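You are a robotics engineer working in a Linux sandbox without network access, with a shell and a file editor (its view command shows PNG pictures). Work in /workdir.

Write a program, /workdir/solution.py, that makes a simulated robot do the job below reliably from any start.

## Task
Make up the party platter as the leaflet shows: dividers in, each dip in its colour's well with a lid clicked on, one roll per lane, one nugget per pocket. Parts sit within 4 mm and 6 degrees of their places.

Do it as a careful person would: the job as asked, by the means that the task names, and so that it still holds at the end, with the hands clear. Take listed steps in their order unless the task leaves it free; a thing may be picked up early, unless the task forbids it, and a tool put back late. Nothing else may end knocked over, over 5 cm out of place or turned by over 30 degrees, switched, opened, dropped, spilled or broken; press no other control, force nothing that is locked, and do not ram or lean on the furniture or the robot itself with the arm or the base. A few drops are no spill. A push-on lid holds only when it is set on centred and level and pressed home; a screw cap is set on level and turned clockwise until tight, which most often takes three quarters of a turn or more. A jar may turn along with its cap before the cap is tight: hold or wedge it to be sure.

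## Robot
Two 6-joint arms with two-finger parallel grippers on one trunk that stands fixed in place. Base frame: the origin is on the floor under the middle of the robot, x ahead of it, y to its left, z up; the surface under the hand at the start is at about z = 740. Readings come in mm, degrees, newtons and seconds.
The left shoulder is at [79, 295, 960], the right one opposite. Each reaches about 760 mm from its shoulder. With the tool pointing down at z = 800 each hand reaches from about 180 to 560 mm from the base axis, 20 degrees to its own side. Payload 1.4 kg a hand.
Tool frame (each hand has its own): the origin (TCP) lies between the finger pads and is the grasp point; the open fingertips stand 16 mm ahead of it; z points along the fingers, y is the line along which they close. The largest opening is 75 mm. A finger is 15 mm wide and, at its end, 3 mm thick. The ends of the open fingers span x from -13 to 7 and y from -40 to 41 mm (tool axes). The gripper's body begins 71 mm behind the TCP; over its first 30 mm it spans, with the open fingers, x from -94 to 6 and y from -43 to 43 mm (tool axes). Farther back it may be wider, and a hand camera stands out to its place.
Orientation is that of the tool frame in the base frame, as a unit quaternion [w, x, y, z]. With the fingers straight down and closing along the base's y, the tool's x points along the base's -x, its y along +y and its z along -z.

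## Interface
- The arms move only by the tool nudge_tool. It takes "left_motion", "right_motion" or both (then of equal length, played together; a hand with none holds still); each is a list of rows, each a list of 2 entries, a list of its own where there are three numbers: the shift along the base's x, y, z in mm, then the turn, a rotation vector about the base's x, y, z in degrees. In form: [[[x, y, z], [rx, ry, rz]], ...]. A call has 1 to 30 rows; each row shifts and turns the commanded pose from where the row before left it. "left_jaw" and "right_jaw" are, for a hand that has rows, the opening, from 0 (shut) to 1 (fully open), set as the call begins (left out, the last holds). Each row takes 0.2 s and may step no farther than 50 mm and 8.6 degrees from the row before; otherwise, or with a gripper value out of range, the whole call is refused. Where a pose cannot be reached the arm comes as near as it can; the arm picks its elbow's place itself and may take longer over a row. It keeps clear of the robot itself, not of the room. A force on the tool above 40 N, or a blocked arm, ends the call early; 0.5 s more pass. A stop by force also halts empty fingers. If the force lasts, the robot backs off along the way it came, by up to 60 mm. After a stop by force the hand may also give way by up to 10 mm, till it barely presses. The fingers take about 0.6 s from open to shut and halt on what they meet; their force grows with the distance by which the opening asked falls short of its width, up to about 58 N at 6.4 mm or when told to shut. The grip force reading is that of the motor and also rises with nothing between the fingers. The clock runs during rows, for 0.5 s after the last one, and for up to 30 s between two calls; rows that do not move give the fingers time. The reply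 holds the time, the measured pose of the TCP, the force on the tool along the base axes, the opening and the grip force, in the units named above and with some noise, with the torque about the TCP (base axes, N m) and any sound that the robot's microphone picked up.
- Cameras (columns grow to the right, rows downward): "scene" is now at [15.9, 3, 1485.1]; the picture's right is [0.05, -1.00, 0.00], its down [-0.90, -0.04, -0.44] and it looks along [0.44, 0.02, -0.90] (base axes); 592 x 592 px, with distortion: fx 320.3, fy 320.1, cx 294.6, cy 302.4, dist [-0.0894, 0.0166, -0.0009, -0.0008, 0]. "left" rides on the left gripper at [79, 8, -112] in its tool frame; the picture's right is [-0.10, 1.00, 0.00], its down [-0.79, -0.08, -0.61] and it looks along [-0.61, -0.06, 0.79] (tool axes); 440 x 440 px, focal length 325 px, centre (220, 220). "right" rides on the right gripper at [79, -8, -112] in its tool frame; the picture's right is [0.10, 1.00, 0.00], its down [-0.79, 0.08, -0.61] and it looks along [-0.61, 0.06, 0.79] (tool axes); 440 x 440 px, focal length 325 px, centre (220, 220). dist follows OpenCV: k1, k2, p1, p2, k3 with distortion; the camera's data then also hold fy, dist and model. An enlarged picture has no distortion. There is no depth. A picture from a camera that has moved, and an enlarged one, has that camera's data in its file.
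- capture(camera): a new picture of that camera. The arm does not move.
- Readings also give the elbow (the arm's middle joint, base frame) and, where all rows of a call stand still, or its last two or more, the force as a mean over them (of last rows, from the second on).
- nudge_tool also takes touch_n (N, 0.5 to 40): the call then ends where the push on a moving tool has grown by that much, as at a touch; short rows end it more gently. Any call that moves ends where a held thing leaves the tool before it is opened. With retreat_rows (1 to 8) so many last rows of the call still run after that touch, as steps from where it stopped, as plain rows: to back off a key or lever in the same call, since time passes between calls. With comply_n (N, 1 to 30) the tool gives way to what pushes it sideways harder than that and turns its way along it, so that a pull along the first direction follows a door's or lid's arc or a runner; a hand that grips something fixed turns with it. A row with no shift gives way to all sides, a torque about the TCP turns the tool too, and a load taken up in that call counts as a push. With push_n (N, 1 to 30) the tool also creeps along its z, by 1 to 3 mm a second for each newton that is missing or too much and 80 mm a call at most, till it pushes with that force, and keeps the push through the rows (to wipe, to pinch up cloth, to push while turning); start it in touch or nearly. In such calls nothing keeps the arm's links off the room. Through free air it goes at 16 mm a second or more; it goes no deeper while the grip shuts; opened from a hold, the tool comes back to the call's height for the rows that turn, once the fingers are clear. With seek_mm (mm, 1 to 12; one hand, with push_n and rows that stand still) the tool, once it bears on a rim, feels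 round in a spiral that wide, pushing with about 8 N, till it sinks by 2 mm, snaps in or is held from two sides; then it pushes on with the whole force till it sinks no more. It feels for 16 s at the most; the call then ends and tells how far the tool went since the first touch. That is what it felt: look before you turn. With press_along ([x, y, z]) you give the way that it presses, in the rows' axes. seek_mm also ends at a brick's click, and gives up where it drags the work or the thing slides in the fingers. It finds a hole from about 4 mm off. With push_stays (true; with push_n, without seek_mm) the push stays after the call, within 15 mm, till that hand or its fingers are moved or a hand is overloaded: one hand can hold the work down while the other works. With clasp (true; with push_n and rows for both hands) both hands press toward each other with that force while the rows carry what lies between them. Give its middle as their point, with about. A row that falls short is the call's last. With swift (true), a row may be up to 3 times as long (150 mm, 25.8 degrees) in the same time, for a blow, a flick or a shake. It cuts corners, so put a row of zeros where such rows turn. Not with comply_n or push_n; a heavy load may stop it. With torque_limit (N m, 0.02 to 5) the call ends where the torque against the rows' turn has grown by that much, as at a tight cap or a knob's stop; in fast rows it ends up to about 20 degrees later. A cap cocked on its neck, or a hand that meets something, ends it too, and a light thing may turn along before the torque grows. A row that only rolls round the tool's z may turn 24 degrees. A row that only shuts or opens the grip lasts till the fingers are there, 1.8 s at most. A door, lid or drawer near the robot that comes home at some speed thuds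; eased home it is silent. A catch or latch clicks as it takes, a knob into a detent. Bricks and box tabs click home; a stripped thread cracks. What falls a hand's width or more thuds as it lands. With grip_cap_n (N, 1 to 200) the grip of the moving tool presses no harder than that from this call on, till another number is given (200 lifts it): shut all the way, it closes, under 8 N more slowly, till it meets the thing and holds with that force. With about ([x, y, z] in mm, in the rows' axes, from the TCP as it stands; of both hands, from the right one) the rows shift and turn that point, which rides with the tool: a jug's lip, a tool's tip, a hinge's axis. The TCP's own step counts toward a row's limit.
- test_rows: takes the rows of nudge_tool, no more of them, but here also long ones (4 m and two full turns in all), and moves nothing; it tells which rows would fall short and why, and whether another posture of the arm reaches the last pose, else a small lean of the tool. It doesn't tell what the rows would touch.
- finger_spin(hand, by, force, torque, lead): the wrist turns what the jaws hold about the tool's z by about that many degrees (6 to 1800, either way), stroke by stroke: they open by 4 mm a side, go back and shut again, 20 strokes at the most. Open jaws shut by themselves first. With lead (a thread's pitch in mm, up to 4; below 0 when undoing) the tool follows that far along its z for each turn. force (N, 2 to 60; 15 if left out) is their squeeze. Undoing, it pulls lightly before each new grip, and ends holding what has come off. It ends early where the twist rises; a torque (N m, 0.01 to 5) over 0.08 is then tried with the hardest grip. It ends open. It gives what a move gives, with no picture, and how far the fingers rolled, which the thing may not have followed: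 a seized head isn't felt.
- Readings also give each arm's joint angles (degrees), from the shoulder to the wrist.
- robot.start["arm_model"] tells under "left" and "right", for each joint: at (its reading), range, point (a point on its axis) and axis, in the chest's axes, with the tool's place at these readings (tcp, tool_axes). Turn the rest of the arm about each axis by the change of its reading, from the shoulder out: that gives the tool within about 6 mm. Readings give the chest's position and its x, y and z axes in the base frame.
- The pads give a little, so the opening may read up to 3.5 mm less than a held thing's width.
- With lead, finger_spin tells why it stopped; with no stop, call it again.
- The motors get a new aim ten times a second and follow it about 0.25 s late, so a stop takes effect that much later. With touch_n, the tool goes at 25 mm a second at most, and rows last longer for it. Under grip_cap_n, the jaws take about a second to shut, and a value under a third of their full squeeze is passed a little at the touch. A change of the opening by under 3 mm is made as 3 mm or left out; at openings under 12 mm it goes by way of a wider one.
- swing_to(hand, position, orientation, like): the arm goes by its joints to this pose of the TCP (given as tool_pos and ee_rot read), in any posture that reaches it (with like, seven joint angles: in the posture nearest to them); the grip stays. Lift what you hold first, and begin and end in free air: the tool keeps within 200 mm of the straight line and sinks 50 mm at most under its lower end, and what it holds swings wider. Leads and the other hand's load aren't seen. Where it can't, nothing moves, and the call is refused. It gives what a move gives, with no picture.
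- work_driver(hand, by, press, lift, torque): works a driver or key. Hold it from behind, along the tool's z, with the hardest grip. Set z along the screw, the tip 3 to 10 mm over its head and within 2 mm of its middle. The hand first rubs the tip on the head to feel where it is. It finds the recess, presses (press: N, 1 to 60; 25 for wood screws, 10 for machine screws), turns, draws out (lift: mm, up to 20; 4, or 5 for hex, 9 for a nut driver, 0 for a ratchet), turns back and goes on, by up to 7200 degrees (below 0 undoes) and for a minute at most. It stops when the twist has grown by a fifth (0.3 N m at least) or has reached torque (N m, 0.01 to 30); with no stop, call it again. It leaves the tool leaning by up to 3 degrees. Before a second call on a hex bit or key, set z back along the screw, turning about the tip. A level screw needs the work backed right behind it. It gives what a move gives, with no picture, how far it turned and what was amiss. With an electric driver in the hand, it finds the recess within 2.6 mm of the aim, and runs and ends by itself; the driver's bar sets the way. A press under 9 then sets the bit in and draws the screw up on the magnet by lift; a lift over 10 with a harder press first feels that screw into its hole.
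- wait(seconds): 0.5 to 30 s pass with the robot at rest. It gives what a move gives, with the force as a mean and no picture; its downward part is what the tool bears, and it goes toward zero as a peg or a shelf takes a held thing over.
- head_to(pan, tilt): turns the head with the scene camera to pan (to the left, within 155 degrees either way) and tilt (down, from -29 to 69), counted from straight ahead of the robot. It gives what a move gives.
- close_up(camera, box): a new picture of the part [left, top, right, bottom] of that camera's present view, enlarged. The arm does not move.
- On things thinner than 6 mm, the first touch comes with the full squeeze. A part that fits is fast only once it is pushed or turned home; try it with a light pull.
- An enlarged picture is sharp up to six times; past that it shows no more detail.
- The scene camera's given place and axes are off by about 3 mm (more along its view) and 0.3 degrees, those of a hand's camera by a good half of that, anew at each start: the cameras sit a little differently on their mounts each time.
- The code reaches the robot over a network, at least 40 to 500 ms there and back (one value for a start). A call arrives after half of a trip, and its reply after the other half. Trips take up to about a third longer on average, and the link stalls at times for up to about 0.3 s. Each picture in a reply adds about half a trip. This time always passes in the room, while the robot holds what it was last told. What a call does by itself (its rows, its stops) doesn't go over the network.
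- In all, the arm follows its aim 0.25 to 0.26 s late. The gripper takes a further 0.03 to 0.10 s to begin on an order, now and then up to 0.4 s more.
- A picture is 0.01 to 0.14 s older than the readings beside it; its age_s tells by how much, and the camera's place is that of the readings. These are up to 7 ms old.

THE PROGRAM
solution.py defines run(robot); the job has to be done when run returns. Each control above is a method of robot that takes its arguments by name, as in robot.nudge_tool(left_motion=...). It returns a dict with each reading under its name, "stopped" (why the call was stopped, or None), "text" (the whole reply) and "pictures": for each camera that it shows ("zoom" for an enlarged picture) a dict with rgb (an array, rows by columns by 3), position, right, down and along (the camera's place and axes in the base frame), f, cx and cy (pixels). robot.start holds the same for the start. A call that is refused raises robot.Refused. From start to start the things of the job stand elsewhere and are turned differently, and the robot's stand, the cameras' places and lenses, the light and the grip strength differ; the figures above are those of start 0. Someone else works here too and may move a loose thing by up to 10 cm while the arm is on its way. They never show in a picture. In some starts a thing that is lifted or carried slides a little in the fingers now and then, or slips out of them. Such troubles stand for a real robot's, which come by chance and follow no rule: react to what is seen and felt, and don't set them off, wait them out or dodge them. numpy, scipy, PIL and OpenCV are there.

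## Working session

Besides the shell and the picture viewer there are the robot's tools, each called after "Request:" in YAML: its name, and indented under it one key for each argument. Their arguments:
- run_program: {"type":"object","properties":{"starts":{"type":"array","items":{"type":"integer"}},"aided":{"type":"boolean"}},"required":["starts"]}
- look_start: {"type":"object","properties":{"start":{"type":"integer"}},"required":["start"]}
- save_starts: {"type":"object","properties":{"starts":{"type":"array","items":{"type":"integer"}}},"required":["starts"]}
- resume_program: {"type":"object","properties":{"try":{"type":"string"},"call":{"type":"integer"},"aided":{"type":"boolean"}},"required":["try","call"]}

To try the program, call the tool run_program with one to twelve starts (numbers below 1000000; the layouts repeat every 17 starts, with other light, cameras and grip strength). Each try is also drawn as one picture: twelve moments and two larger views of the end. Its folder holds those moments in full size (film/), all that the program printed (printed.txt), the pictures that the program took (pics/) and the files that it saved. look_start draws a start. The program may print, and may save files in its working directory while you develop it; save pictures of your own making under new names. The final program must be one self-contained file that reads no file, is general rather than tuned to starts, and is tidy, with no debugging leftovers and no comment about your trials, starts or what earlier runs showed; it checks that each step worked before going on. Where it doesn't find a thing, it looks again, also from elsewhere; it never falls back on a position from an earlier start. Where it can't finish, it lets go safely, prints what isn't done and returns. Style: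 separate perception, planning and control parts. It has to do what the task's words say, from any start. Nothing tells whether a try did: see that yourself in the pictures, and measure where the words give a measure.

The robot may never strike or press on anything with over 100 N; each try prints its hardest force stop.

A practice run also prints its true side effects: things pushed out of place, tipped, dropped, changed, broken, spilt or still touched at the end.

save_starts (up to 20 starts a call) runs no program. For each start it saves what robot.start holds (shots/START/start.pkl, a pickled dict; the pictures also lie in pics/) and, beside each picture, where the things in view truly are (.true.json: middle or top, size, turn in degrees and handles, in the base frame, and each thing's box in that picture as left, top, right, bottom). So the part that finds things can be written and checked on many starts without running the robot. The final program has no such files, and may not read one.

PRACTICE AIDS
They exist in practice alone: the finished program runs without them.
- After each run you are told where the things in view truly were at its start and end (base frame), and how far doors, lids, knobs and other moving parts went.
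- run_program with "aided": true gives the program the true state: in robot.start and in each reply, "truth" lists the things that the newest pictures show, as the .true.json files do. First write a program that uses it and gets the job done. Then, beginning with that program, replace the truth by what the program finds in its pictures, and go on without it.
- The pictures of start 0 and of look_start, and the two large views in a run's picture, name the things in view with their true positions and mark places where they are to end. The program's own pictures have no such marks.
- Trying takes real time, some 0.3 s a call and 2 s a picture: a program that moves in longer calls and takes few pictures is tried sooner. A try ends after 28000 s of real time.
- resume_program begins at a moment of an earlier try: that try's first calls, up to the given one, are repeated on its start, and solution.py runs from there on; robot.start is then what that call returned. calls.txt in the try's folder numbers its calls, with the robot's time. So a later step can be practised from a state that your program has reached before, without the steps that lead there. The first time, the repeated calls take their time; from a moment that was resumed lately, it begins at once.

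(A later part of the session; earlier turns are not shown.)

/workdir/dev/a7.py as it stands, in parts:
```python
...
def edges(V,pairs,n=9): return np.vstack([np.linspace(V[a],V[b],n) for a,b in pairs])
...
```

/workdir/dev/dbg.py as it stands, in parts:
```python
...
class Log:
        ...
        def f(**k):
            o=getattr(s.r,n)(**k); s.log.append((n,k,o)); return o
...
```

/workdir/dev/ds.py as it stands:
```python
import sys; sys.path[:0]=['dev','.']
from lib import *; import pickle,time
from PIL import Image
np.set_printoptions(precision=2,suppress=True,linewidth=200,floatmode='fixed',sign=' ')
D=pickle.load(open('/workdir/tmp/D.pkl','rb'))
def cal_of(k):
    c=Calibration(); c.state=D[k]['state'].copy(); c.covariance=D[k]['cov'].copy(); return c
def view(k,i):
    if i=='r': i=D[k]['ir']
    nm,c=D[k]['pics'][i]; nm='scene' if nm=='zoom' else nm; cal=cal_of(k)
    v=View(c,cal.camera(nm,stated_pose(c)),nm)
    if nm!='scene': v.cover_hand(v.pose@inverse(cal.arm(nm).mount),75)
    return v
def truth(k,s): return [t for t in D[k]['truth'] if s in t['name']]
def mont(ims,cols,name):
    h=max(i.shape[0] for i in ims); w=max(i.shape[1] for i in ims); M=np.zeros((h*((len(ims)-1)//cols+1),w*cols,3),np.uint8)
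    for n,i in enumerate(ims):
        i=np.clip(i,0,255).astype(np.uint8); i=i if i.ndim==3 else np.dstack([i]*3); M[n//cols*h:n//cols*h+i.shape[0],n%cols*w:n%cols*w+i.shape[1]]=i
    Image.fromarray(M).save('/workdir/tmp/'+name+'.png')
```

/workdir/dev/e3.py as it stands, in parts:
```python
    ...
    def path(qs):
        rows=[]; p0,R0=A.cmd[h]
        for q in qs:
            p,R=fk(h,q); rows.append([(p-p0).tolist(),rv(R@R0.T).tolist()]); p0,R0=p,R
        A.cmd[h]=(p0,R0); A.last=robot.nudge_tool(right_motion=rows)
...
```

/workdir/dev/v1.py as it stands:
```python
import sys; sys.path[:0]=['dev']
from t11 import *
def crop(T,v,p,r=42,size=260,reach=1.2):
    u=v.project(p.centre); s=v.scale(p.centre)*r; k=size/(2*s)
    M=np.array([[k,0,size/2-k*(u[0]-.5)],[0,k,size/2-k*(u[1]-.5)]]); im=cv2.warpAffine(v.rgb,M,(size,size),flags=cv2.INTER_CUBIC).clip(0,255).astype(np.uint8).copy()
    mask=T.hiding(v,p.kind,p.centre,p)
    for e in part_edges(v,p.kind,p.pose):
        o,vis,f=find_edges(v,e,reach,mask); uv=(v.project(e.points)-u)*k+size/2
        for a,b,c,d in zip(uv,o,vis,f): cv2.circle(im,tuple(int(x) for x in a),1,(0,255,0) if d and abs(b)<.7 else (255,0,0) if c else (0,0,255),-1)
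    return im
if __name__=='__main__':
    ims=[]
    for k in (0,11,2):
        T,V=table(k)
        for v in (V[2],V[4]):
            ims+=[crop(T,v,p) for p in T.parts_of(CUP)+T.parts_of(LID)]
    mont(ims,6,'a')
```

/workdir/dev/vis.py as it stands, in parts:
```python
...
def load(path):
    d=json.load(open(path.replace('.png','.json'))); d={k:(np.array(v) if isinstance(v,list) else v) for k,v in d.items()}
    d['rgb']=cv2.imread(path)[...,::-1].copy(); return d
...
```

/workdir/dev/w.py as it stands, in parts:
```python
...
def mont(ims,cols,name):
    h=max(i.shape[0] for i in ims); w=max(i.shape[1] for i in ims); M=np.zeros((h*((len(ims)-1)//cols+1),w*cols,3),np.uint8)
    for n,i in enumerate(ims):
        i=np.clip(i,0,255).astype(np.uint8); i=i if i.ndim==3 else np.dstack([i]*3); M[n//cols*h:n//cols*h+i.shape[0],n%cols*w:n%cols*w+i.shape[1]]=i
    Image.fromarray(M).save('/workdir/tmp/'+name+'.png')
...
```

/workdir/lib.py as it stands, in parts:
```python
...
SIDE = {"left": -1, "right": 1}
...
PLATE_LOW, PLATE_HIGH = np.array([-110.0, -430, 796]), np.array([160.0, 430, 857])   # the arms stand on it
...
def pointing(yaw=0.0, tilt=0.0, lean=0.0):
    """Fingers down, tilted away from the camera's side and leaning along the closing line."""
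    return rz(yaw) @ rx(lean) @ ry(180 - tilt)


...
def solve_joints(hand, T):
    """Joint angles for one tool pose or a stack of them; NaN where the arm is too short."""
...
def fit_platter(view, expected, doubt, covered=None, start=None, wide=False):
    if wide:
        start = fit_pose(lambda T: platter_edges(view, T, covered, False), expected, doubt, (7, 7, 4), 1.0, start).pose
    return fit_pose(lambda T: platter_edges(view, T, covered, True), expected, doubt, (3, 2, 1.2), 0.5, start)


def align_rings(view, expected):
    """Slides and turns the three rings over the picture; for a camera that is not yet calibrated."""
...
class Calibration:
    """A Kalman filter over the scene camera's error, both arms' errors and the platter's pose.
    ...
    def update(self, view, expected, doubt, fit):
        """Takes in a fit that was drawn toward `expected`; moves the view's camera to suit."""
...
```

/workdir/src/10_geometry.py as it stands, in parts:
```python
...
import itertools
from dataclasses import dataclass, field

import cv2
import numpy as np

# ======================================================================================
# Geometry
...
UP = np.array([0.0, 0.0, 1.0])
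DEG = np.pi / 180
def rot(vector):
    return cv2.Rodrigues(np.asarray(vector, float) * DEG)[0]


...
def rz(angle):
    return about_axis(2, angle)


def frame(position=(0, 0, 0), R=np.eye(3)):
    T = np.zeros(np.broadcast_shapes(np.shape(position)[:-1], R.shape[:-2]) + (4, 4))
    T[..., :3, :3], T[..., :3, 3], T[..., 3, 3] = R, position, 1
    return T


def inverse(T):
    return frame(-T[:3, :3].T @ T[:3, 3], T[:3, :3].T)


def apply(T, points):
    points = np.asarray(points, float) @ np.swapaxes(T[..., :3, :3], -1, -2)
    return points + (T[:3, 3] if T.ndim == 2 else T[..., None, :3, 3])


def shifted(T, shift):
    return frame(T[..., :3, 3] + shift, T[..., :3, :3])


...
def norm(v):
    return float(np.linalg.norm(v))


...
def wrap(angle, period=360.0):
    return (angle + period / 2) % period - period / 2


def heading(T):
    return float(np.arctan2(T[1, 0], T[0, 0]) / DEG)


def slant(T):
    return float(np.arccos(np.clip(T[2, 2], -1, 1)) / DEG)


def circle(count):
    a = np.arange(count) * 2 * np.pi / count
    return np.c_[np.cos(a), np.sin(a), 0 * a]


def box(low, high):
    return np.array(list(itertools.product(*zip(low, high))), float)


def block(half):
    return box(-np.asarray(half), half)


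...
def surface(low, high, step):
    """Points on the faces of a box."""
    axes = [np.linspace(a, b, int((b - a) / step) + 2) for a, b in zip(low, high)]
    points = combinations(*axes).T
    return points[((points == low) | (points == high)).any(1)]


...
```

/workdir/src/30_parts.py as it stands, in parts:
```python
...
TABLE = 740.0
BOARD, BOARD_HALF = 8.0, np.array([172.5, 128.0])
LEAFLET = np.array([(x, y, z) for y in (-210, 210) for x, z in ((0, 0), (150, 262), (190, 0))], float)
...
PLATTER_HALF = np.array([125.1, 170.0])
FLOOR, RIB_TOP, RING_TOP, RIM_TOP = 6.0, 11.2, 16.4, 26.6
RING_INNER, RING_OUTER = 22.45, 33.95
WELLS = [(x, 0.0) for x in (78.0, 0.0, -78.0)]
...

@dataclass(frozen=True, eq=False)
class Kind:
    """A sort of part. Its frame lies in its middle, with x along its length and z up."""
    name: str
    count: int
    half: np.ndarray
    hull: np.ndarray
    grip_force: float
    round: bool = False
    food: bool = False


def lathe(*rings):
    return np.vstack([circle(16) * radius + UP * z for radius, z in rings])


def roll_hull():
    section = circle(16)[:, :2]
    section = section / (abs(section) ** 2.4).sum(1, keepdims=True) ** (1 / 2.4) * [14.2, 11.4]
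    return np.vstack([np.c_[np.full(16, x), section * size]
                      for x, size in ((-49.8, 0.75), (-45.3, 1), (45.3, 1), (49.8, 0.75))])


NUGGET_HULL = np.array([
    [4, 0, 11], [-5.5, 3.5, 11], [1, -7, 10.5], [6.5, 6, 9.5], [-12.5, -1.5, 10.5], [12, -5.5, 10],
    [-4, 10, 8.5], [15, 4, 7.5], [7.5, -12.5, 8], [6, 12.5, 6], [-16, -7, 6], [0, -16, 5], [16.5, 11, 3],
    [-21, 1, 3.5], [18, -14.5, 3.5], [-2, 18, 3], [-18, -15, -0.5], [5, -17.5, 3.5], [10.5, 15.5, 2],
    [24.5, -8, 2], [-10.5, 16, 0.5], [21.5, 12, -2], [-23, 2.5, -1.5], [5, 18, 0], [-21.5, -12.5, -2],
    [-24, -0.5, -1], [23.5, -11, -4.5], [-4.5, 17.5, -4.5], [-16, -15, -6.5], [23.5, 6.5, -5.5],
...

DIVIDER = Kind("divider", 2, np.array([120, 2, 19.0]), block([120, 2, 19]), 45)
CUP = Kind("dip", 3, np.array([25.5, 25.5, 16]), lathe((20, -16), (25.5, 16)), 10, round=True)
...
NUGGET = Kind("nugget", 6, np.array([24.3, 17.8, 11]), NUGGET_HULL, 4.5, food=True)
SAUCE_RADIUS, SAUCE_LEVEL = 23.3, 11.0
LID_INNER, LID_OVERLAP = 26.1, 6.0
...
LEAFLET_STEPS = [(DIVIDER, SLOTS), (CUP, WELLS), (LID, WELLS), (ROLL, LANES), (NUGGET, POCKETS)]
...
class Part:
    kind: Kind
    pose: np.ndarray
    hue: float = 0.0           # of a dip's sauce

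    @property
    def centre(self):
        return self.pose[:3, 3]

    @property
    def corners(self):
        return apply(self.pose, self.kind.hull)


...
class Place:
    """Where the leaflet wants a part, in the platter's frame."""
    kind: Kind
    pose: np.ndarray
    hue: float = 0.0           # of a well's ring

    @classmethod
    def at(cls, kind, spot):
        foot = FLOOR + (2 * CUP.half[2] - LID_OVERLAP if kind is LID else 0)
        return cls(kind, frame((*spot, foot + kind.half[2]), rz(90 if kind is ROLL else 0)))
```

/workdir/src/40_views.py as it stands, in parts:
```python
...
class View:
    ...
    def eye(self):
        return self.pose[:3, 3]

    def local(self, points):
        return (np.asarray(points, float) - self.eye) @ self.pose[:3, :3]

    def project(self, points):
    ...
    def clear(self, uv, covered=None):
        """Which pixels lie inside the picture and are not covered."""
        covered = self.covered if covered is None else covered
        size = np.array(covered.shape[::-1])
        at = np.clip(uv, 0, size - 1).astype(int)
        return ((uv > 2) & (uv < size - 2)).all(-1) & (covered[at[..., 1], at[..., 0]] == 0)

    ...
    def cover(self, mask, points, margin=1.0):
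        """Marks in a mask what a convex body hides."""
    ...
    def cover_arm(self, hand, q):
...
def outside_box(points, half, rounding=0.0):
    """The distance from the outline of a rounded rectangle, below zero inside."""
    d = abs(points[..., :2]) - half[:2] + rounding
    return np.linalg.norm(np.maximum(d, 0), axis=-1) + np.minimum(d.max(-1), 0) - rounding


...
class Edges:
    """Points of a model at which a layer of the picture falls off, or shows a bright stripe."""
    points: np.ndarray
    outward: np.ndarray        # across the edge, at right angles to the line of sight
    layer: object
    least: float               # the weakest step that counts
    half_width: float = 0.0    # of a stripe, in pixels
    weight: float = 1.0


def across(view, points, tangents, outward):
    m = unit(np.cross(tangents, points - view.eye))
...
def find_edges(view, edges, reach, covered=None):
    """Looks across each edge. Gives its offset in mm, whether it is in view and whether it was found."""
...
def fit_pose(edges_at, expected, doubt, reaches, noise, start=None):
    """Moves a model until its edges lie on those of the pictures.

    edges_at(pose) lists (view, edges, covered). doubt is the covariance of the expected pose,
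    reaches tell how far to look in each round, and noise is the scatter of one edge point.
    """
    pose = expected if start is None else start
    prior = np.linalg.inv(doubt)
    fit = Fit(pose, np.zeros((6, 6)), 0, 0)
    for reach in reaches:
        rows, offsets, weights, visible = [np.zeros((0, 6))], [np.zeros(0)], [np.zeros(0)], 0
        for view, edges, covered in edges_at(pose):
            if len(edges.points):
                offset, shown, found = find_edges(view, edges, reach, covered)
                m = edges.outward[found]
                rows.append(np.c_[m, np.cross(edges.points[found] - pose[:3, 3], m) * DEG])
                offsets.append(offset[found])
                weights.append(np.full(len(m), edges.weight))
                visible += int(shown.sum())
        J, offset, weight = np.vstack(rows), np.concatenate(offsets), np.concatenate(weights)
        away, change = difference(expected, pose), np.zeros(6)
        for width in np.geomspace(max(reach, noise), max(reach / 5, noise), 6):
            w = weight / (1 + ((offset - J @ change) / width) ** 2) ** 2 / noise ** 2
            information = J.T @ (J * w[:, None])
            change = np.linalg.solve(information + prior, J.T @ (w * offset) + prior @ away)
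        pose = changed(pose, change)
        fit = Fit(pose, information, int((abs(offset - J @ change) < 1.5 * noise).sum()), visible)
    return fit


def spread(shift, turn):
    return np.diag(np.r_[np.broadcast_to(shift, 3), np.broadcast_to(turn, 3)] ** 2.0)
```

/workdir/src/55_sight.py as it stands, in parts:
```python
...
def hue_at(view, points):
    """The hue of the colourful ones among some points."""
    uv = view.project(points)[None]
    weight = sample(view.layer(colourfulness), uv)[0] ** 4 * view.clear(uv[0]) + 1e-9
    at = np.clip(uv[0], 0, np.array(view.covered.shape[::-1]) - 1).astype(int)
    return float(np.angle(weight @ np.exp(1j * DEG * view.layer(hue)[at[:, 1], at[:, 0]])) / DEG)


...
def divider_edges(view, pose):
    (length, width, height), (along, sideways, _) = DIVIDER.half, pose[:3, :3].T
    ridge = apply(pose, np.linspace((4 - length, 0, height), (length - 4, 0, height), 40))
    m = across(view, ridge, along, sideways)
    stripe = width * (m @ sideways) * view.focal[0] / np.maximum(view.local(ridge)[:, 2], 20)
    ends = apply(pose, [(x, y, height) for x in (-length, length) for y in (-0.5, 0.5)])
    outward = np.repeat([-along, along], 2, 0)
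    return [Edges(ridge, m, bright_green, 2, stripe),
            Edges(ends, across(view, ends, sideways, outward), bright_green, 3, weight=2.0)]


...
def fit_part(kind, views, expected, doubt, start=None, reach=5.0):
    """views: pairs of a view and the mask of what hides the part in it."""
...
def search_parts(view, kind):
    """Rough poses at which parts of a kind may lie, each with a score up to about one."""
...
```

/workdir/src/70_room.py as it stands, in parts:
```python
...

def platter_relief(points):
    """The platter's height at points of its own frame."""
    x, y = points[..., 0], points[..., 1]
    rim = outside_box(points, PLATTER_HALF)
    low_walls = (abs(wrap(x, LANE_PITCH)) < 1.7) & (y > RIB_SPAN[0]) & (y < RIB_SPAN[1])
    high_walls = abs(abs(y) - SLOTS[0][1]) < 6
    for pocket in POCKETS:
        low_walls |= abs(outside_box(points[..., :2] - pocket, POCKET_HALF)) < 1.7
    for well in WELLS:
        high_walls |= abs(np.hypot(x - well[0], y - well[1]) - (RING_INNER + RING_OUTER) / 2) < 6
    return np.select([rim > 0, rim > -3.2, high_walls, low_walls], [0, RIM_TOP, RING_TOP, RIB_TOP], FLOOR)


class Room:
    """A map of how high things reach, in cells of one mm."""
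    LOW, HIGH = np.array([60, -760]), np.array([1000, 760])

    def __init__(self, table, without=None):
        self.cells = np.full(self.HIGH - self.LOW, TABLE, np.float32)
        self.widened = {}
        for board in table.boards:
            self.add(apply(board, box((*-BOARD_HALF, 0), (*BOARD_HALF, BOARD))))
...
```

View /workdir/tmp/a.png

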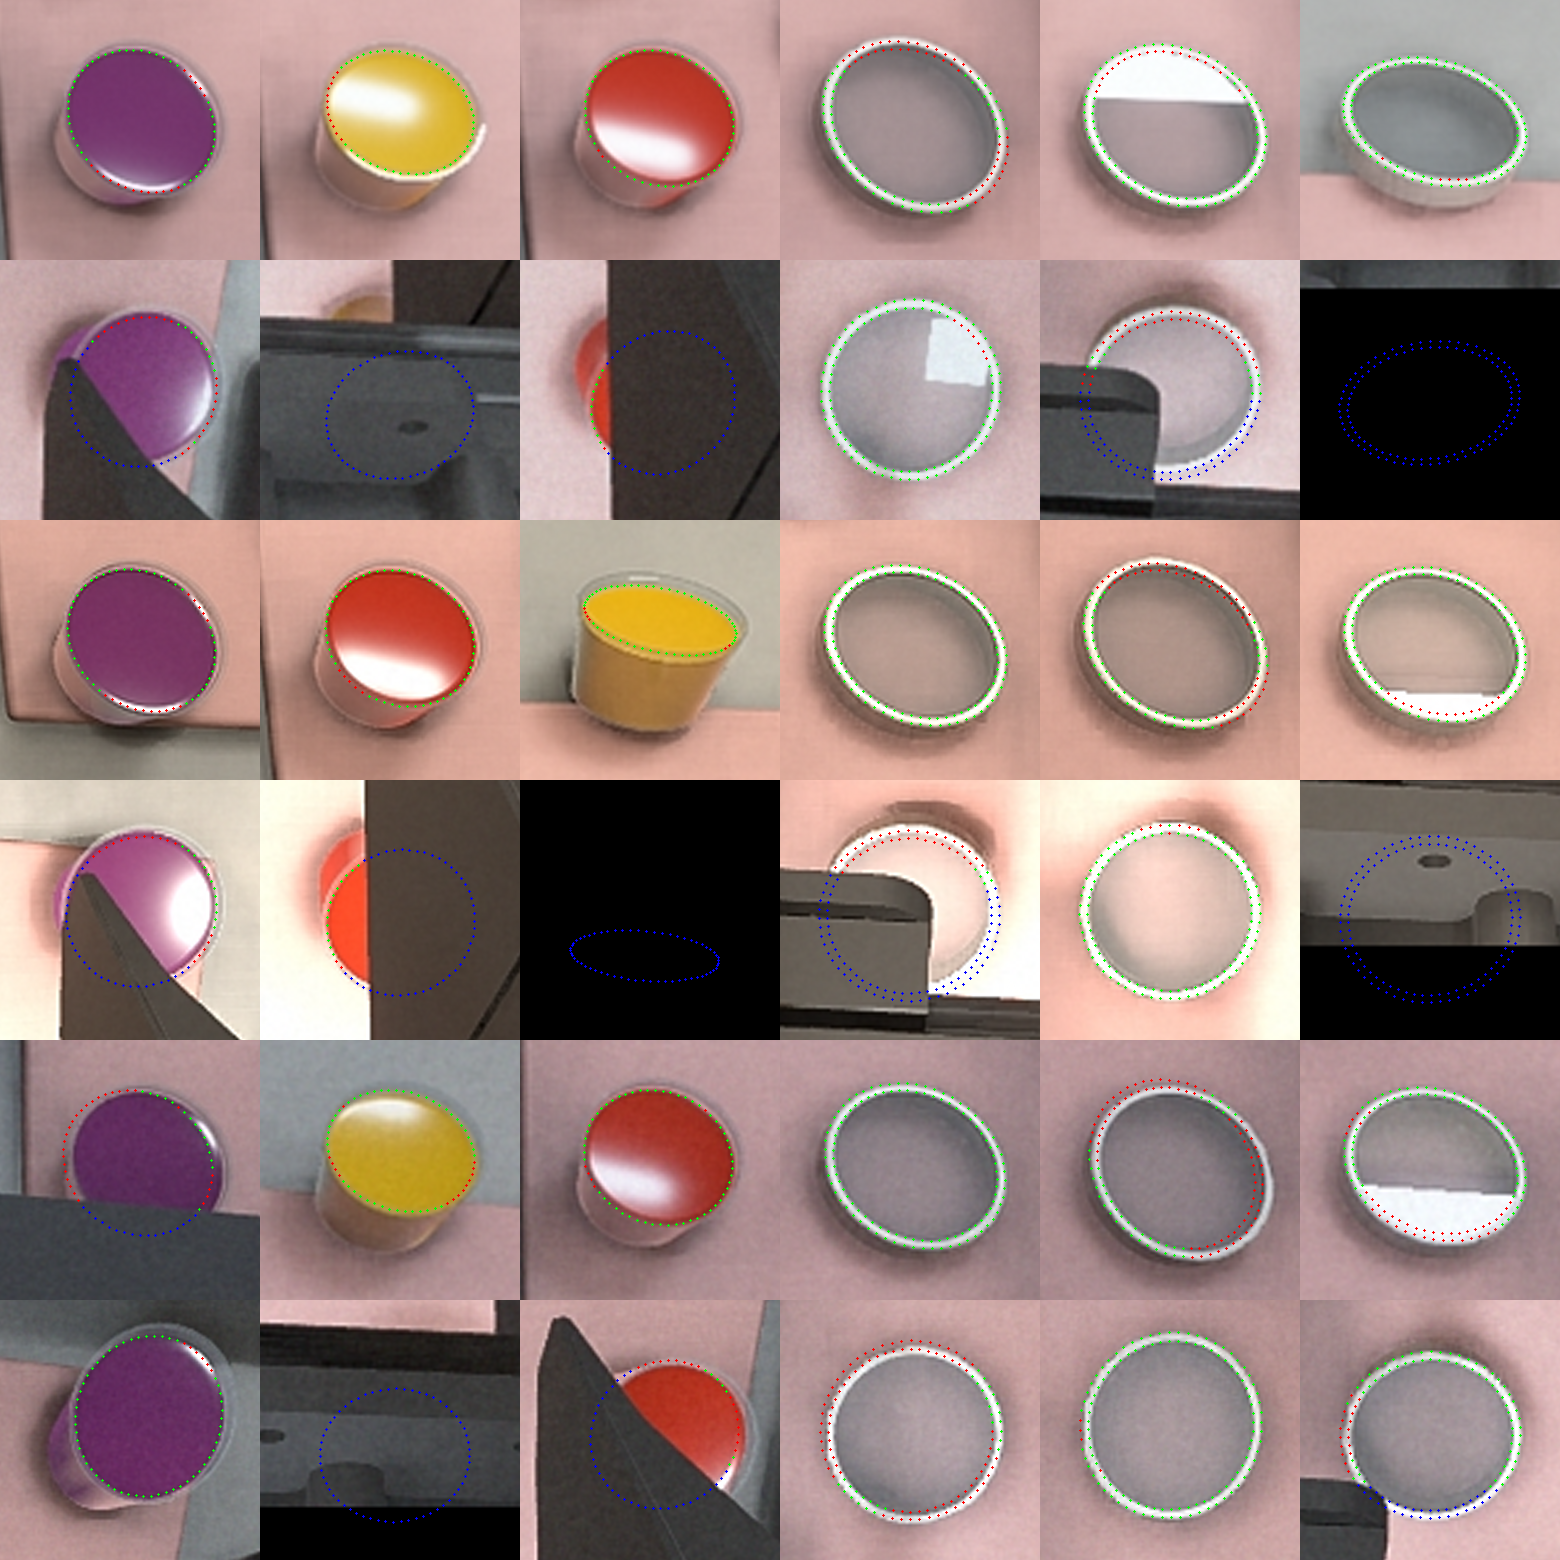

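```bash
cd /workdir && python3 - <<'E'
p='src/70_room.py'; s=open(p).read()
a=s.index('def platter_relief'); b=s.index('class Room'); relief=s[a:b]; s=s[:a]+s[b:]
open(p,'w').write(s)
p='src/30_parts.py'; s=open(p).read()
s=s.replace('@dataclass(frozen=True, eq=False)\nclass Kind:',relief+'@dataclass(frozen=True, eq=False)\nclass Kind:')
s=s.replace('''    hull: np.ndarray
    grip_force: float
''','''    hull: np.ndarray
    sole: tuple                # half the length and half the width of what it stands on
    grip_force: float
    entry: float               # how high above its place it meets the place's walls
''')
a=s.index('DIVIDER = Kind'); b=s.index('SAUCE_RADIUS')
s=s[:a]+'''DIVIDER = Kind("divider", 2, np.array([120, 2, 19.0]), block([120, 2, 19]), (120, 2), 45, 21)
CUP = Kind("dip", 3, np.array([25.5, 25.5, 16]), lathe((20, -16), (25.5, 16)), (20, 20), 10, 10.5, round=True)
LID = Kind("lid", 3, np.array([28.7, 28.7, 4.4]), lathe((28.7, -4.4), (28.7, 4.4)), (28, 28), 10, 6, round=True)
ROLL = Kind("roll", 6, np.array([50.3, 14.3, 11.5]), roll_hull(), (47, 5), 4.5, 9, food=True)
NUGGET = Kind("nugget", 6, np.array([24.3, 17.8, 11]), NUGGET_HULL, (15, 11), 4.5, 7, food=True)
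'''+s[b:]
s=s.replace('''    hue: float = 0.0           # of a dip's sauce
''','''    hue: float = 0.0           # of a dip's sauce
    clicked: bool = False      # of a lid
''')
s=s.replace('''    hue: float = 0.0           # of a well's ring
''','''    hue: float = 0.0           # of a well's ring
    tries: int = 0
''')
open(p,'w').write(s)
p='src/10_geometry.py'; s=open(p).read()
s=s.replace("import numpy as np\n","import numpy as np\nfrom scipy.optimize import linprog\n").replace("from dataclasses import dataclass, field","from dataclasses import dataclass")
open(p,'w').write(s)
p='src/40_views.py'; s=open(p).read()
s=s.replace('''    weight: float = 1.0

''','''    weight: float = 1.0
    farther: float = 1.0       # how many times farther than others they are looked for

''')
s=s.replace("find_edges(view, edges, reach, covered)\n                m =","find_edges(view, edges, reach * edges.farther, covered)\n                m =")
s=s.replace('''                weights.append(np.full(len(m), edges.weight))
''','''                weights.append(np.tile([edges.weight, edges.farther], (len(m), 1)))
''').replace("[np.zeros(0)], [np.zeros(0)], 0","[np.zeros(0)], [np.zeros((0, 2))], 0")
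s=s.replace("J, offset, weight = np.vstack(rows), np.concatenate(offsets), np.concatenate(weights)","J, offset, (weight, farther) = np.vstack(rows), np.concatenate(offsets), np.vstack(weights).T")
s=s.replace("((offset - J @ change) / width) ** 2","((offset - J @ change) / (width * farther)) ** 2")
open(p,'w').write(s)
p='src/55_sight.py'; s=open(p).read()
s=s.replace("bright_green, 3, weight=2.0)","bright_green, 3, weight=2.0, farther=2.0)")
open(p,'w').write(s)
E
cat > src/60_table.py <<'E'
# ======================================================================================
# Perception: what is known of the table
# ======================================================================================

def within(pose, half, points):
    return outside_box(apply(inverse(pose), points), half) < 0


class Table:
    """The platter, the boards, the leaflet and every part that has been found."""
    FEW_POINTS, MANY_POINTS, SURE = 16, 30, 0.5

    def __init__(self, calibration):
        self.calibration = calibration
        self.boards, self.leaflet, self.clips, self.parts = [], None, [], []
        self.places = [Place.at(kind, spot) for kind, spots in LEAFLET_STEPS for spot in spots]

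    # ---- where things are

    @property
    def platter(self):
        return self.calibration.platter()

    def goal(self, place):
        return self.platter @ place.pose

    def parts_of(self, kind):
        return [part for part in self.parts if part.kind is kind]

    def places_of(self, kind):
        return [place for place in self.places if place.kind is kind]

    def ground(self, points):
        """The height of the table, a board or the platter at some points."""
        on_board = np.any([within(board, BOARD_HALF, points) for board in self.boards], 0)
        relief = platter_relief(apply(inverse(self.platter), points))
        return TABLE + np.where(relief > 0, relief, BOARD * on_board)

    def suits(self, part, place):
        if part.kind is CUP:
            return place is min(self.places_of(CUP), key=lambda well: abs(wrap(well.hue - part.hue)))
        return part.kind is place.kind

    def miss(self, part, place):
        """How far a part is from a place: in mm and in degrees."""
        off = inverse(self.goal(place)) @ part.pose
        turn = 0.0 if part.kind.round else abs(wrap(heading(off), 180))
        pitch = np.arcsin(min(abs(off[2, 0]), 1)) / DEG
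        return norm(off[:3, 3]), float(np.hypot(turn, slant(off) if part.kind.round else pitch))

    def occupant(self, place):
        """The part that lies at a place, however badly."""
        near = [part for part in self.parts_of(place.kind) if self.miss(part, place)[0] < 19]
        return min(near, key=lambda part: self.miss(part, place)[0], default=None)

    def settled(self, part):
        return any(self.occupant(place) is part and self.suits(part, place) for place in self.places_of(part.kind))

    def blocker(self, place):
        """The part that lies at a place or reaches into it."""
        def intrudes(part):
            points = apply(inverse(self.goal(place)) @ part.pose, surface(-0.8 * part.kind.half, 0.8 * part.kind.half, 6))
            return (outside_box(points, place.kind.half, min(place.kind.half[:2])) < 0).any() and not self.settled(part)

        return self.occupant(place) or next(filter(intrudes, self.parts), None)

    def stacked(self, part, kind):
        """The lid on a cup, or the cup under a lid."""
        return next((other for other in self.parts_of(kind) if {kind, part.kind} == {CUP, LID}
                     and norm((other.centre - part.centre)[:2]) < 19), None)

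    def resting(self, kind, pose):
        """The pose in which a part would lie still where it is, and the doubt about that."""
        level = frame(pose[:3, 3], rz(heading(pose)))
        for place in self.places_of(kind):
            way = self.goal(place)[:3, 3] - pose[:3, 3]
            if norm(way[:2]) < 15:
                height, tilt = {DIVIDER: (6, [1, 3]), LID: (2, [4, 4])}.get(kind, (0.7, [2, 2]))
                return shifted(level, UP * way[2]), spread([4, 4, height], [*tilt, 8])
        sole = apply(level, circle(72) * [*kind.sole, 0])
        heights = self.ground(sole)
        plane = linprog([0, 0, 1], A_ub=-np.c_[sole[:, :2] - pose[:2, 3], np.ones(72)], b_ub=-heights,
                        bounds=[(-0.4, 0.4), (-0.4, 0.4), (None, None)]).x
        centre = np.r_[pose[:2, 3], plane[2] + kind.half[2]]
        height, tilt = (0.5, 1.0) if np.ptp(heights) < 1 else (1.5, 5.0)
        tipped = rot(np.arctan([plane[1], -plane[0], 0]) / DEG)
        return frame(centre, tipped @ level[:3, :3]), spread([5, 5, height], [tilt, tilt, 9])

    # ---- the platter in a picture

    def sight(self, view):
        """Finds the platter in a view near where it is expected, and calibrates on it."""
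        mask = view.covered.copy()
        for part in self.parts:
            view.cover(mask, part.corners, 1.5)
        expected, doubt = self.platter, self.calibration.doubt(view)
        wide = np.trace(doubt[:2, :2]) > 3 ** 2
        start = align_rings(view, expected) if wide and view.camera != "scene" else None
        fit = fit_platter(view, expected, doubt, mask, start, wide)
        if fit.visible < self.MANY_POINTS or fit.share < 0.55:
            return False
        self.calibration.update(view, expected, doubt, fit)
        self.carry_along(expected)
        return True

    def carry_along(self, old_platter):
        for part in self.parts:
            if within(old_platter, PLATTER_HALF, part.centre):
                part.pose = self.platter @ inverse(old_platter) @ part.pose

    def read_ring_colours(self, view):
        for place in self.places_of(CUP):
            ring = circle(24) * (RING_INNER + RING_OUTER) / 2 + (*place.pose[:2, 3], RING_TOP)
            place.hue = hue_at(view, apply(self.platter, ring))

    # ---- the parts in a picture

    def hiding(self, view, part):
        """The mask of what hides a part or looks like it."""
        mask, kind = view.covered.copy(), part.kind
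        for other in self.parts:
            nearer = view.local(other.centre)[2] < view.local(part.centre)[2] and other.corners[:, 2].max() > part.centre[2]
            alike = other.kind is kind or kind.food and (other.kind.food or other.kind is CUP)
            if other is not part and (alike or nearer) and other is not self.stacked(part, other.kind):
                view.cover(mask, other.corners, 1.5)
        for well in WELLS if kind.food else ():
            view.cover(mask, apply(self.platter, circle(16) * RING_OUTER + (*well, RING_TOP)))
        return mask

    def locate(self, part, views, reach=6.0):
        """Fits a part that lies at rest near its known pose."""
        masks = [(view, self.hiding(view, part)) for view in views]
        fits = []
        for turn in (0, 180) if part.kind is NUGGET else (0,):
            first = fit_part(part.kind, masks, *self.resting(part.kind, part.pose @ frame(R=rz(turn))), reach=reach)
            fits.append(fit_part(part.kind, masks, *self.resting(part.kind, first.pose), first.pose, reach / 2))
        return max(fits, key=lambda fit: fit.share)

    def review(self, views, parts=None):
        """Looks at known parts again. Forgets those that are plainly gone, and tells whether all were there."""
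        count = len(self.parts)
        for part in list(self.parts if parts is None else parts):
            fits = [self.locate(part, [view]) for view in views
                    if view.clear(view.project(part.corners)).any() and not self.stacked(part, LID)]
            good = [fit for fit in fits if fit.visible >= self.FEW_POINTS and fit.share > self.SURE]
            if good:
                part.pose = max(good, key=lambda fit: fit.matched).pose
            elif any(fit.visible >= self.MANY_POINTS for fit in fits):
                self.parts.remove(part)
        return len(self.parts) == count

    def missing(self):
        return [kind for kind, _ in LEAFLET_STEPS if len(self.parts_of(kind)) < kind.count]

    def search(self, kind, views):
        """Adds the parts of a kind that some views show and that are not yet known."""
        guesses = [(score, pose, view) for view in views for score, pose in search_parts(view, kind)]
        for score, pose, view in sorted(guesses, key=lambda guess: -guess[0]):
            if score < 0.25 or len(self.parts_of(kind)) == kind.count:
                break
            drop = self.resting(kind, pose)[0][2, 3] - pose[2, 3]
            part = Part(kind, shifted(pose, (pose[:3, 3] - view.eye) * drop / (pose[2, 3] - view.eye[2])))
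            if not self.taken(part):
                fit = self.locate(part, [view], 9)
                part.pose = fit.pose
                if fit.visible >= self.MANY_POINTS and fit.share > self.SURE and not self.taken(part):
                    part.hue = hue_at(view, apply(fit.pose, lathe((8, SAUCE_LEVEL), (18, SAUCE_LEVEL))))
                    self.parts.append(part)

    def taken(self, part):
        """Whether what was found at a pose is already accounted for."""
        rivals = [other for other in self.parts if not (part.kind is LID and other.kind is CUP)]
        return any(within(other.pose, other.kind.half + 4, part.centre) for other in rivals)


E
./build.sh; cat > dev/t11.py <<'E'
import sys; sys.path[:0]=['dev']
from ds import *
F=pickle.load(open('tmp/F.pkl','rb'))
def views(k):
    V=[view(k,i) for i in (1,2,3,4,'r')]
    if k==3:
        for v in V[:3]: v.pose=v.stated
    for v in V:
        v.cover(v.covered,box(PLATE_LOW,PLATE_HIGH),3); v.cover(v.covered,apply(F[k][1],LEAFLET),4)
        if v.camera=='scene':
            for h in SIDE: v.cover_arm(h,solve_joints(h,frame([300,-500*SIDE[h],1000],pointing())))
    return V
def table(k,n=3):
    cal=cal_of(k)
    if k==3: cal=Calibration(); cal.state[30:]=[401,-72,-1]
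    T=Table(cal); T.boards,T.leaflet=F[k]; V=views(k); T.read_ring_colours(V[0])
    for kind in T.missing(): T.search(kind,V[:3])
    T.first=[len(T.parts_of(k)) for k,_ in LEAFLET_STEPS]
    if k!=3:
        for kind in T.missing(): T.search(kind,V[3:])
    return T,V
if __name__=='__main__':
    W={}; ims=[]
    for k in range(17):
        t=time.time(); T,V=table(k); out=[]
        for kind,nm in ((DIVIDER,'divider'),(CUP,'cup'),(LID,'lid'),(ROLL,'roll'),(NUGGET,'nugget')):
            E=[]
            for tr in truth(k,nm):
                p=min(T.parts_of(kind),key=lambda p:norm(p.centre-tr['centre']),default=None)
                if p: E.append((norm(p.centre-tr['centre']),0 if kind.round else abs(wrap(heading(p.pose)-tr['yaw']-90*(kind is DIVIDER),360 if kind is NUGGET else 180))))
            sh=[int(100*max(f.share*(f.visible>15) for f in [T.locate(p,[v]) for v in V])) for p in T.parts_of(kind)]
            out.append('%d %s sh%d'%(len(T.parts_of(kind)),np.max(E,0).round(1).tolist() if E else '',min(sh,default=0)))
        print(k,'%.1fs'%(time.time()-t),T.first,' | '.join(out),[int(p.hue) for p in T.parts_of(CUP)],[int(p.hue) for p in T.places_of(CUP)])
        W[k]=(T.calibration.state,T.boards,T.leaflet,[(p.kind.name,p.pose,p.hue) for p in T.parts],[p.hue for p in T.places])
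    pickle.dump(W,open('tmp/W.pkl','wb'))
E
python3 dev/t11.py
```

```text
0 6.3s [2, 3, 3, 5, 6] 2 [1.1, 0.3] sh100 | 3 [0.7, 0.0] sh72 | 3  sh94 | 6 [5.2, 0.9] sh89 | 6 [2.8, 1.3] sh98 [-51, 46, 5] [-52, 50, 4]
1 6.0s [2, 3, 3, 6, 6] 2 [0.9, 0.3] sh100 | 3 [0.9, 0.0] sh70 | 3  sh81 | 6 [4.0, 0.6] sh87 | 6 [2.4, 1.7] sh96 [46, 4, -46] [-46, 56, 4]
2 6.1s [2, 3, 3, 6, 6] 2 [1.1, 0.5] sh100 | 3 [0.8, 0.0] sh76 | 3  sh100 | 6 [3.6, 2.1] sh90 | 6 [3.1, 1.5] sh98 [46, 5, -58] [-58, 49, 2]
3 6.6s [2, 3, 3, 6, 6] 2 [18.6, 0.1] sh85 | 3 [2.9, 0.0] sh73 | 3  sh88 | 6 [7.3, 0.5] sh94 | 6 [6.0, 0.8] sh98 [-40, 6, 41] [-38, 33, 28]
4 5.9s [2, 3, 3, 6, 6] 2 [1.5, 0.4] sh100 | 3 [1.1, 0.0] sh82 | 3  sh100 | 6 [56.6, 5.5] sh52 | 6 [1.2, 0.9] sh94 [-43, 7, 45] [-42, 57, 6]
5 7.7s [2, 3, 3, 5, 5] 2 [0.9, 0.3] sh100 | 3 [0.5, 0.0] sh81 | 3  sh80 | 6 [5.0, 0.9] sh85 | 6 [2.7, 0.9] sh96 [45, 6, -48] [-48, 48, 4]
6 6.7s [2, 3, 3, 6, 4] 2 [0.6, 0.3] sh100 | 3 [0.7, 0.0] sh73 | 3  sh99 | 6 [56.3, 4.7] sh86 | 6 [2.2, 1.0] sh90 [-38, 6, 42] [-37, 45, 6]
7 6.4s [2, 3, 3, 6, 6] 2 [2.1, 0.2] sh100 | 3 [1.6, 0.0] sh81 | 3  sh100 | 6 [3.1, 1.8] sh91 | 6 [1.3, 1.2] sh94 [47, 3, -54] [-54, 49, 4]
8 6.9s [2, 3, 3, 6, 6] 2 [1.1, 0.5] sh100 | 3 [0.3, 0.0] sh66 | 3  sh100 | 6 [3.7, 2.3] sh69 | 6 [1.5, 0.7] sh97 [44, -42, 6] [-41, 46, 6]
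9 6.2s [2, 3, 3, 6, 6] 2 [1.5, 0.4] sh100 | 3 [1.3, 0.0] sh68 | 3  sh100 | 6 [2.9, 1.4] sh80 | 6 [1.2, 0.6] sh90 [45, -42, 6] [-40, 48, 6]
10 6.7s [2, 3, 3, 6, 6] 2 [1.0, 0.6] sh100 | 3 [0.5, 0.0] sh70 | 3  sh91 | 6 [6.8, 1.2] sh91 | 6 [66.9, 176.7] sh45 [47, 3, -55] [-57, 52, 4]
11 6.5s [2, 3, 3, 6, 6] 2 [1.7, 0.4] sh100 | 3 [1.4, 0.0] sh93 | 3  sh87 | 6 [2.0, 1.0] sh73 | 6 [0.9, 1.0] sh96 [-39, 7, 44] [-37, 48, 6]
12 6.6s [2, 3, 3, 6, 6] 2 [0.5, 0.8] sh100 | 3 [0.9, 0.0] sh70 | 3  sh100 | 6 [3.6, 1.2] sh81 | 6 [2.6, 1.3] sh96 [-44, 46, 5] [-42, 52, 6]
13 7.6s [2, 3, 3, 6, 6] 2 [1.5, 0.1] sh100 | 3 [2.1, 0.0] sh70 | 3  sh100 | 6 [71.9, 7.2] sh82 | 6 [1.9, 2.0] sh98 [-38, 6, 42] [-38, 48, 6]
14 7.1s [2, 3, 3, 6, 5] 2 [2.2, 0.5] sh100 | 3 [1.2, 0.0] sh68 | 3  sh100 | 6 [115.4, 2.9] sh12 | 6 [66.5, 15.7] sh64 [46, -48, 5] [-48, 47, 4]
15 6.8s [2, 3, 3, 6, 6] 2 [3.3, 0.4] sh100 | 3 [1.8, 0.0] sh100 | 3  sh94 | 6 [4.2, 1.7] sh85 | 6 [2.9, 2.0] sh94 [44, -43, 5] [-43, 46, 5]
16 7.4s [2, 3, 3, 6, 5] 2 [8.9, 0.6] sh100 | 3 [1.4, 0.0] sh78 | 3  sh92 | 6 [75.1, 4.2] sh82 | 6 [2.5, 1.4] sh97 [-37, 6, 42] [-36, 47, 6]
```

```bash
cd /workdir && cat > dev/v2.py <<'E'
import sys; sys.path[:0]=['dev']
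from v1 import *
ims=[]
for k in (4,6,10,13,14,16):
    T,V=table(k); v=V[1]; im=v.rgb.clip(0,255).astype(np.uint8).copy()
    for p in T.parts:
        if p.kind.food: cv2.polylines(im,[cv2.convexHull(v.project(p.corners).astype(np.float32)).astype(np.int32)],True,(0,255,0) if p.kind is ROLL else (0,0,255),1)
    ims.append(im)
    print(k,[(round(s,2),P[:2,3].round().tolist()) for s,P in search_parts(v,ROLL)][:9])
    for tr in truth(k,'roll'):
        p=min(T.parts_of(ROLL),key=lambda p:norm(p.centre-tr['centre'])); print('   ',tr['centre'],tr['size'],p.centre-tr['centre'])
mont(ims,3,'a')
E
python3 dev/v2.py
```

```text
4 [(1.0, [246.0, 442.0]), (0.98, [360.0, 446.0]), (0.98, [304.0, 438.0]), (0.98, [418.0, 442.0]), (0.92, [526.0, 474.0]), (0.68, [246.0, 416.0]), (0.67, [362.0, 472.0]), (0.67, [302.0, 464.0]), (0.66, [360.0, 420.0])]
    [189.0, 436.0, 760.0] [101.0, 29.0, 23.0] [56.17  6.96 -0.59]
    [246.0, 444.0, 760.0] [101.0, 29.0, 23.0] [-0.83 -1.04 -0.59]
    [305.0, 440.0, 760.0] [101.0, 29.0, 23.0] [-1.70 -1.60 -0.68]
    [362.0, 448.0, 760.0] [101.0, 29.0, 23.0] [-1.23 -1.61 -0.67]
    [421.0, 443.0, 760.0] [101.0, 29.0, 23.0] [-2.42 -0.68 -0.68]
    [531.0, 478.0, 756.0] [101.0, 29.0, 23.0] [-2.94 -3.24  0.19]
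6 [(0.98, [354.0, 430.0]), (0.98, [240.0, 426.0]), (0.97, [412.0, 426.0]), (0.97, [298.0, 422.0]), (0.95, [504.0, 458.0]), (0.67, [240.0, 452.0]), (0.67, [240.0, 400.0]), (0.67, [294.0, 446.0]), (0.66, [356.0, 456.0])]
    [183.0, 421.0, 760.0] [101.0, 29.0, 23.0] [56.04  5.17 -0.62]
    [241.0, 428.0, 760.0] [101.0, 29.0, 23.0] [-1.96 -1.83 -0.62]
    [299.0, 424.0, 760.0] [101.0, 29.0, 23.0] [-1.91 -2.02 -0.67]
    [357.0, 432.0, 760.0] [101.0, 29.0, 23.0] [-2.30 -2.24 -0.69]
    [415.0, 428.0, 760.0] [101.0, 29.0, 23.0] [-2.38 -2.49 -0.72]
    [509.0, 462.0, 759.0] [101.0, 29.0, 23.0] [-2.07 -1.88 -2.07]
10 [(0.99, [412.0, 400.0]), (0.99, [470.0, 406.0]), (0.99, [356.0, 406.0]), (0.99, [528.0, 400.0]), (0.99, [298.0, 400.0]), (0.98, [612.0, 486.0]), (0.68, [352.0, 382.0]), (0.67, [298.0, 374.0]), (0.66, [474.0, 430.0])]
    [300.0, 401.0, 760.0] [101.0, 29.0, 23.0] [-2.83 -2.04 -0.67]
    [358.0, 407.0, 760.0] [101.0, 29.0, 23.0] [-3.15 -1.97 -0.67]
    [416.0, 401.0, 760.0] [101.0, 29.0, 23.0] [-3.25 -1.78 -0.70]
    [474.0, 407.0, 760.0] [101.0, 29.0, 23.0] [-3.66 -1.63 -0.69]
    [532.0, 401.0, 760.0] [101.0, 29.0, 23.0] [-4.02 -1.47 -0.70]
    [618.0, 489.0, 758.0] [101.0, 29.0, 23.0] [-6.15 -2.78 -0.21]
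13 [(0.99, [290.0, 418.0]), (0.98, [348.0, 414.0]), (0.98, [404.0, 420.0]), (0.96, [462.0, 416.0]), (0.92, [560.0, 480.0]), (0.72, [228.0, 424.0]), (0.67, [348.0, 388.0]), (0.67, [408.0, 444.0]), (0.67, [290.0, 444.0])]
    [225.0, 450.0, 760.0] [101.0, 29.0, 23.0] [ 64.29 -32.27  -0.62]
    [291.0, 421.0, 760.0] [101.0, 29.0, 23.0] [-1.71 -3.27 -0.62]
    [349.0, 416.0, 760.0] [101.0, 29.0, 23.0] [-1.95 -3.13 -0.63]
    [407.0, 423.0, 760.0] [101.0, 29.0, 23.0] [-2.14 -2.81 -0.67]
    [465.0, 418.0, 760.0] [101.0, 29.0, 23.0] [-2.16 -2.65 -0.71]
    [570.0, 487.0, 752.0] [101.0, 29.0, 23.0] [-3.32 -3.23 -0.67]
14 [(0.98, [480.0, 504.0]), (0.98, [366.0, 502.0]), (0.97, [308.0, 494.0]), (0.97, [422.0, 498.0]), (0.68, [362.0, 478.0]), (0.67, [426.0, 474.0]), (0.67, [308.0, 468.0]), (0.67, [480.0, 530.0]), (0.67, [366.0, 528.0])]
    [192.0, 492.0, 760.0] [101.0, 29.0, 23.0] [115.40   1.84  -0.66]
    [250.0, 500.0, 760.0] [101.0, 29.0, 23.0] [57.40 -6.16 -0.66]
    [308.0, 495.0, 760.0] [101.0, 29.0, 23.0] [-0.60 -1.16 -0.66]
    [366.0, 503.0, 760.0] [101.0, 29.0, 23.0] [-0.98 -1.60 -0.65]
    [424.0, 499.0, 760.0] [101.0, 29.0, 23.0] [-1.17 -1.98 -0.70]
    [482.0, 506.0, 760.0] [101.0, 29.0, 23.0] [-1.45 -1.33 -0.69]
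16 [(0.99, [298.0, 416.0]), (0.98, [240.0, 418.0]), (0.98, [354.0, 428.0]), (0.98, [412.0, 426.0]), (0.96, [470.0, 436.0]), (0.68, [294.0, 440.0]), (0.67, [240.0, 444.0]), (0.67, [240.0, 392.0]), (0.67, [356.0, 402.0])]
    [175.0, 456.0, 760.0] [101.0, 29.0, 23.0] [ 64.50 -38.49  -0.62]
    [243.0, 420.0, 760.0] [101.0, 29.0, 23.0] [-3.50 -2.49 -0.62]
    [302.0, 418.0, 760.0] [101.0, 29.0, 23.0] [-4.42 -2.10 -0.61]
    [359.0, 429.0, 760.0] [101.0, 29.0, 23.0] [-4.14 -2.00 -0.69]
    [417.0, 427.0, 760.0] [101.0, 29.0, 23.0] [-4.09 -1.25 -0.70]
    [475.0, 437.0, 760.0] [101.0, 29.0, 23.0] [-5.09 -0.63 -0.68]
```

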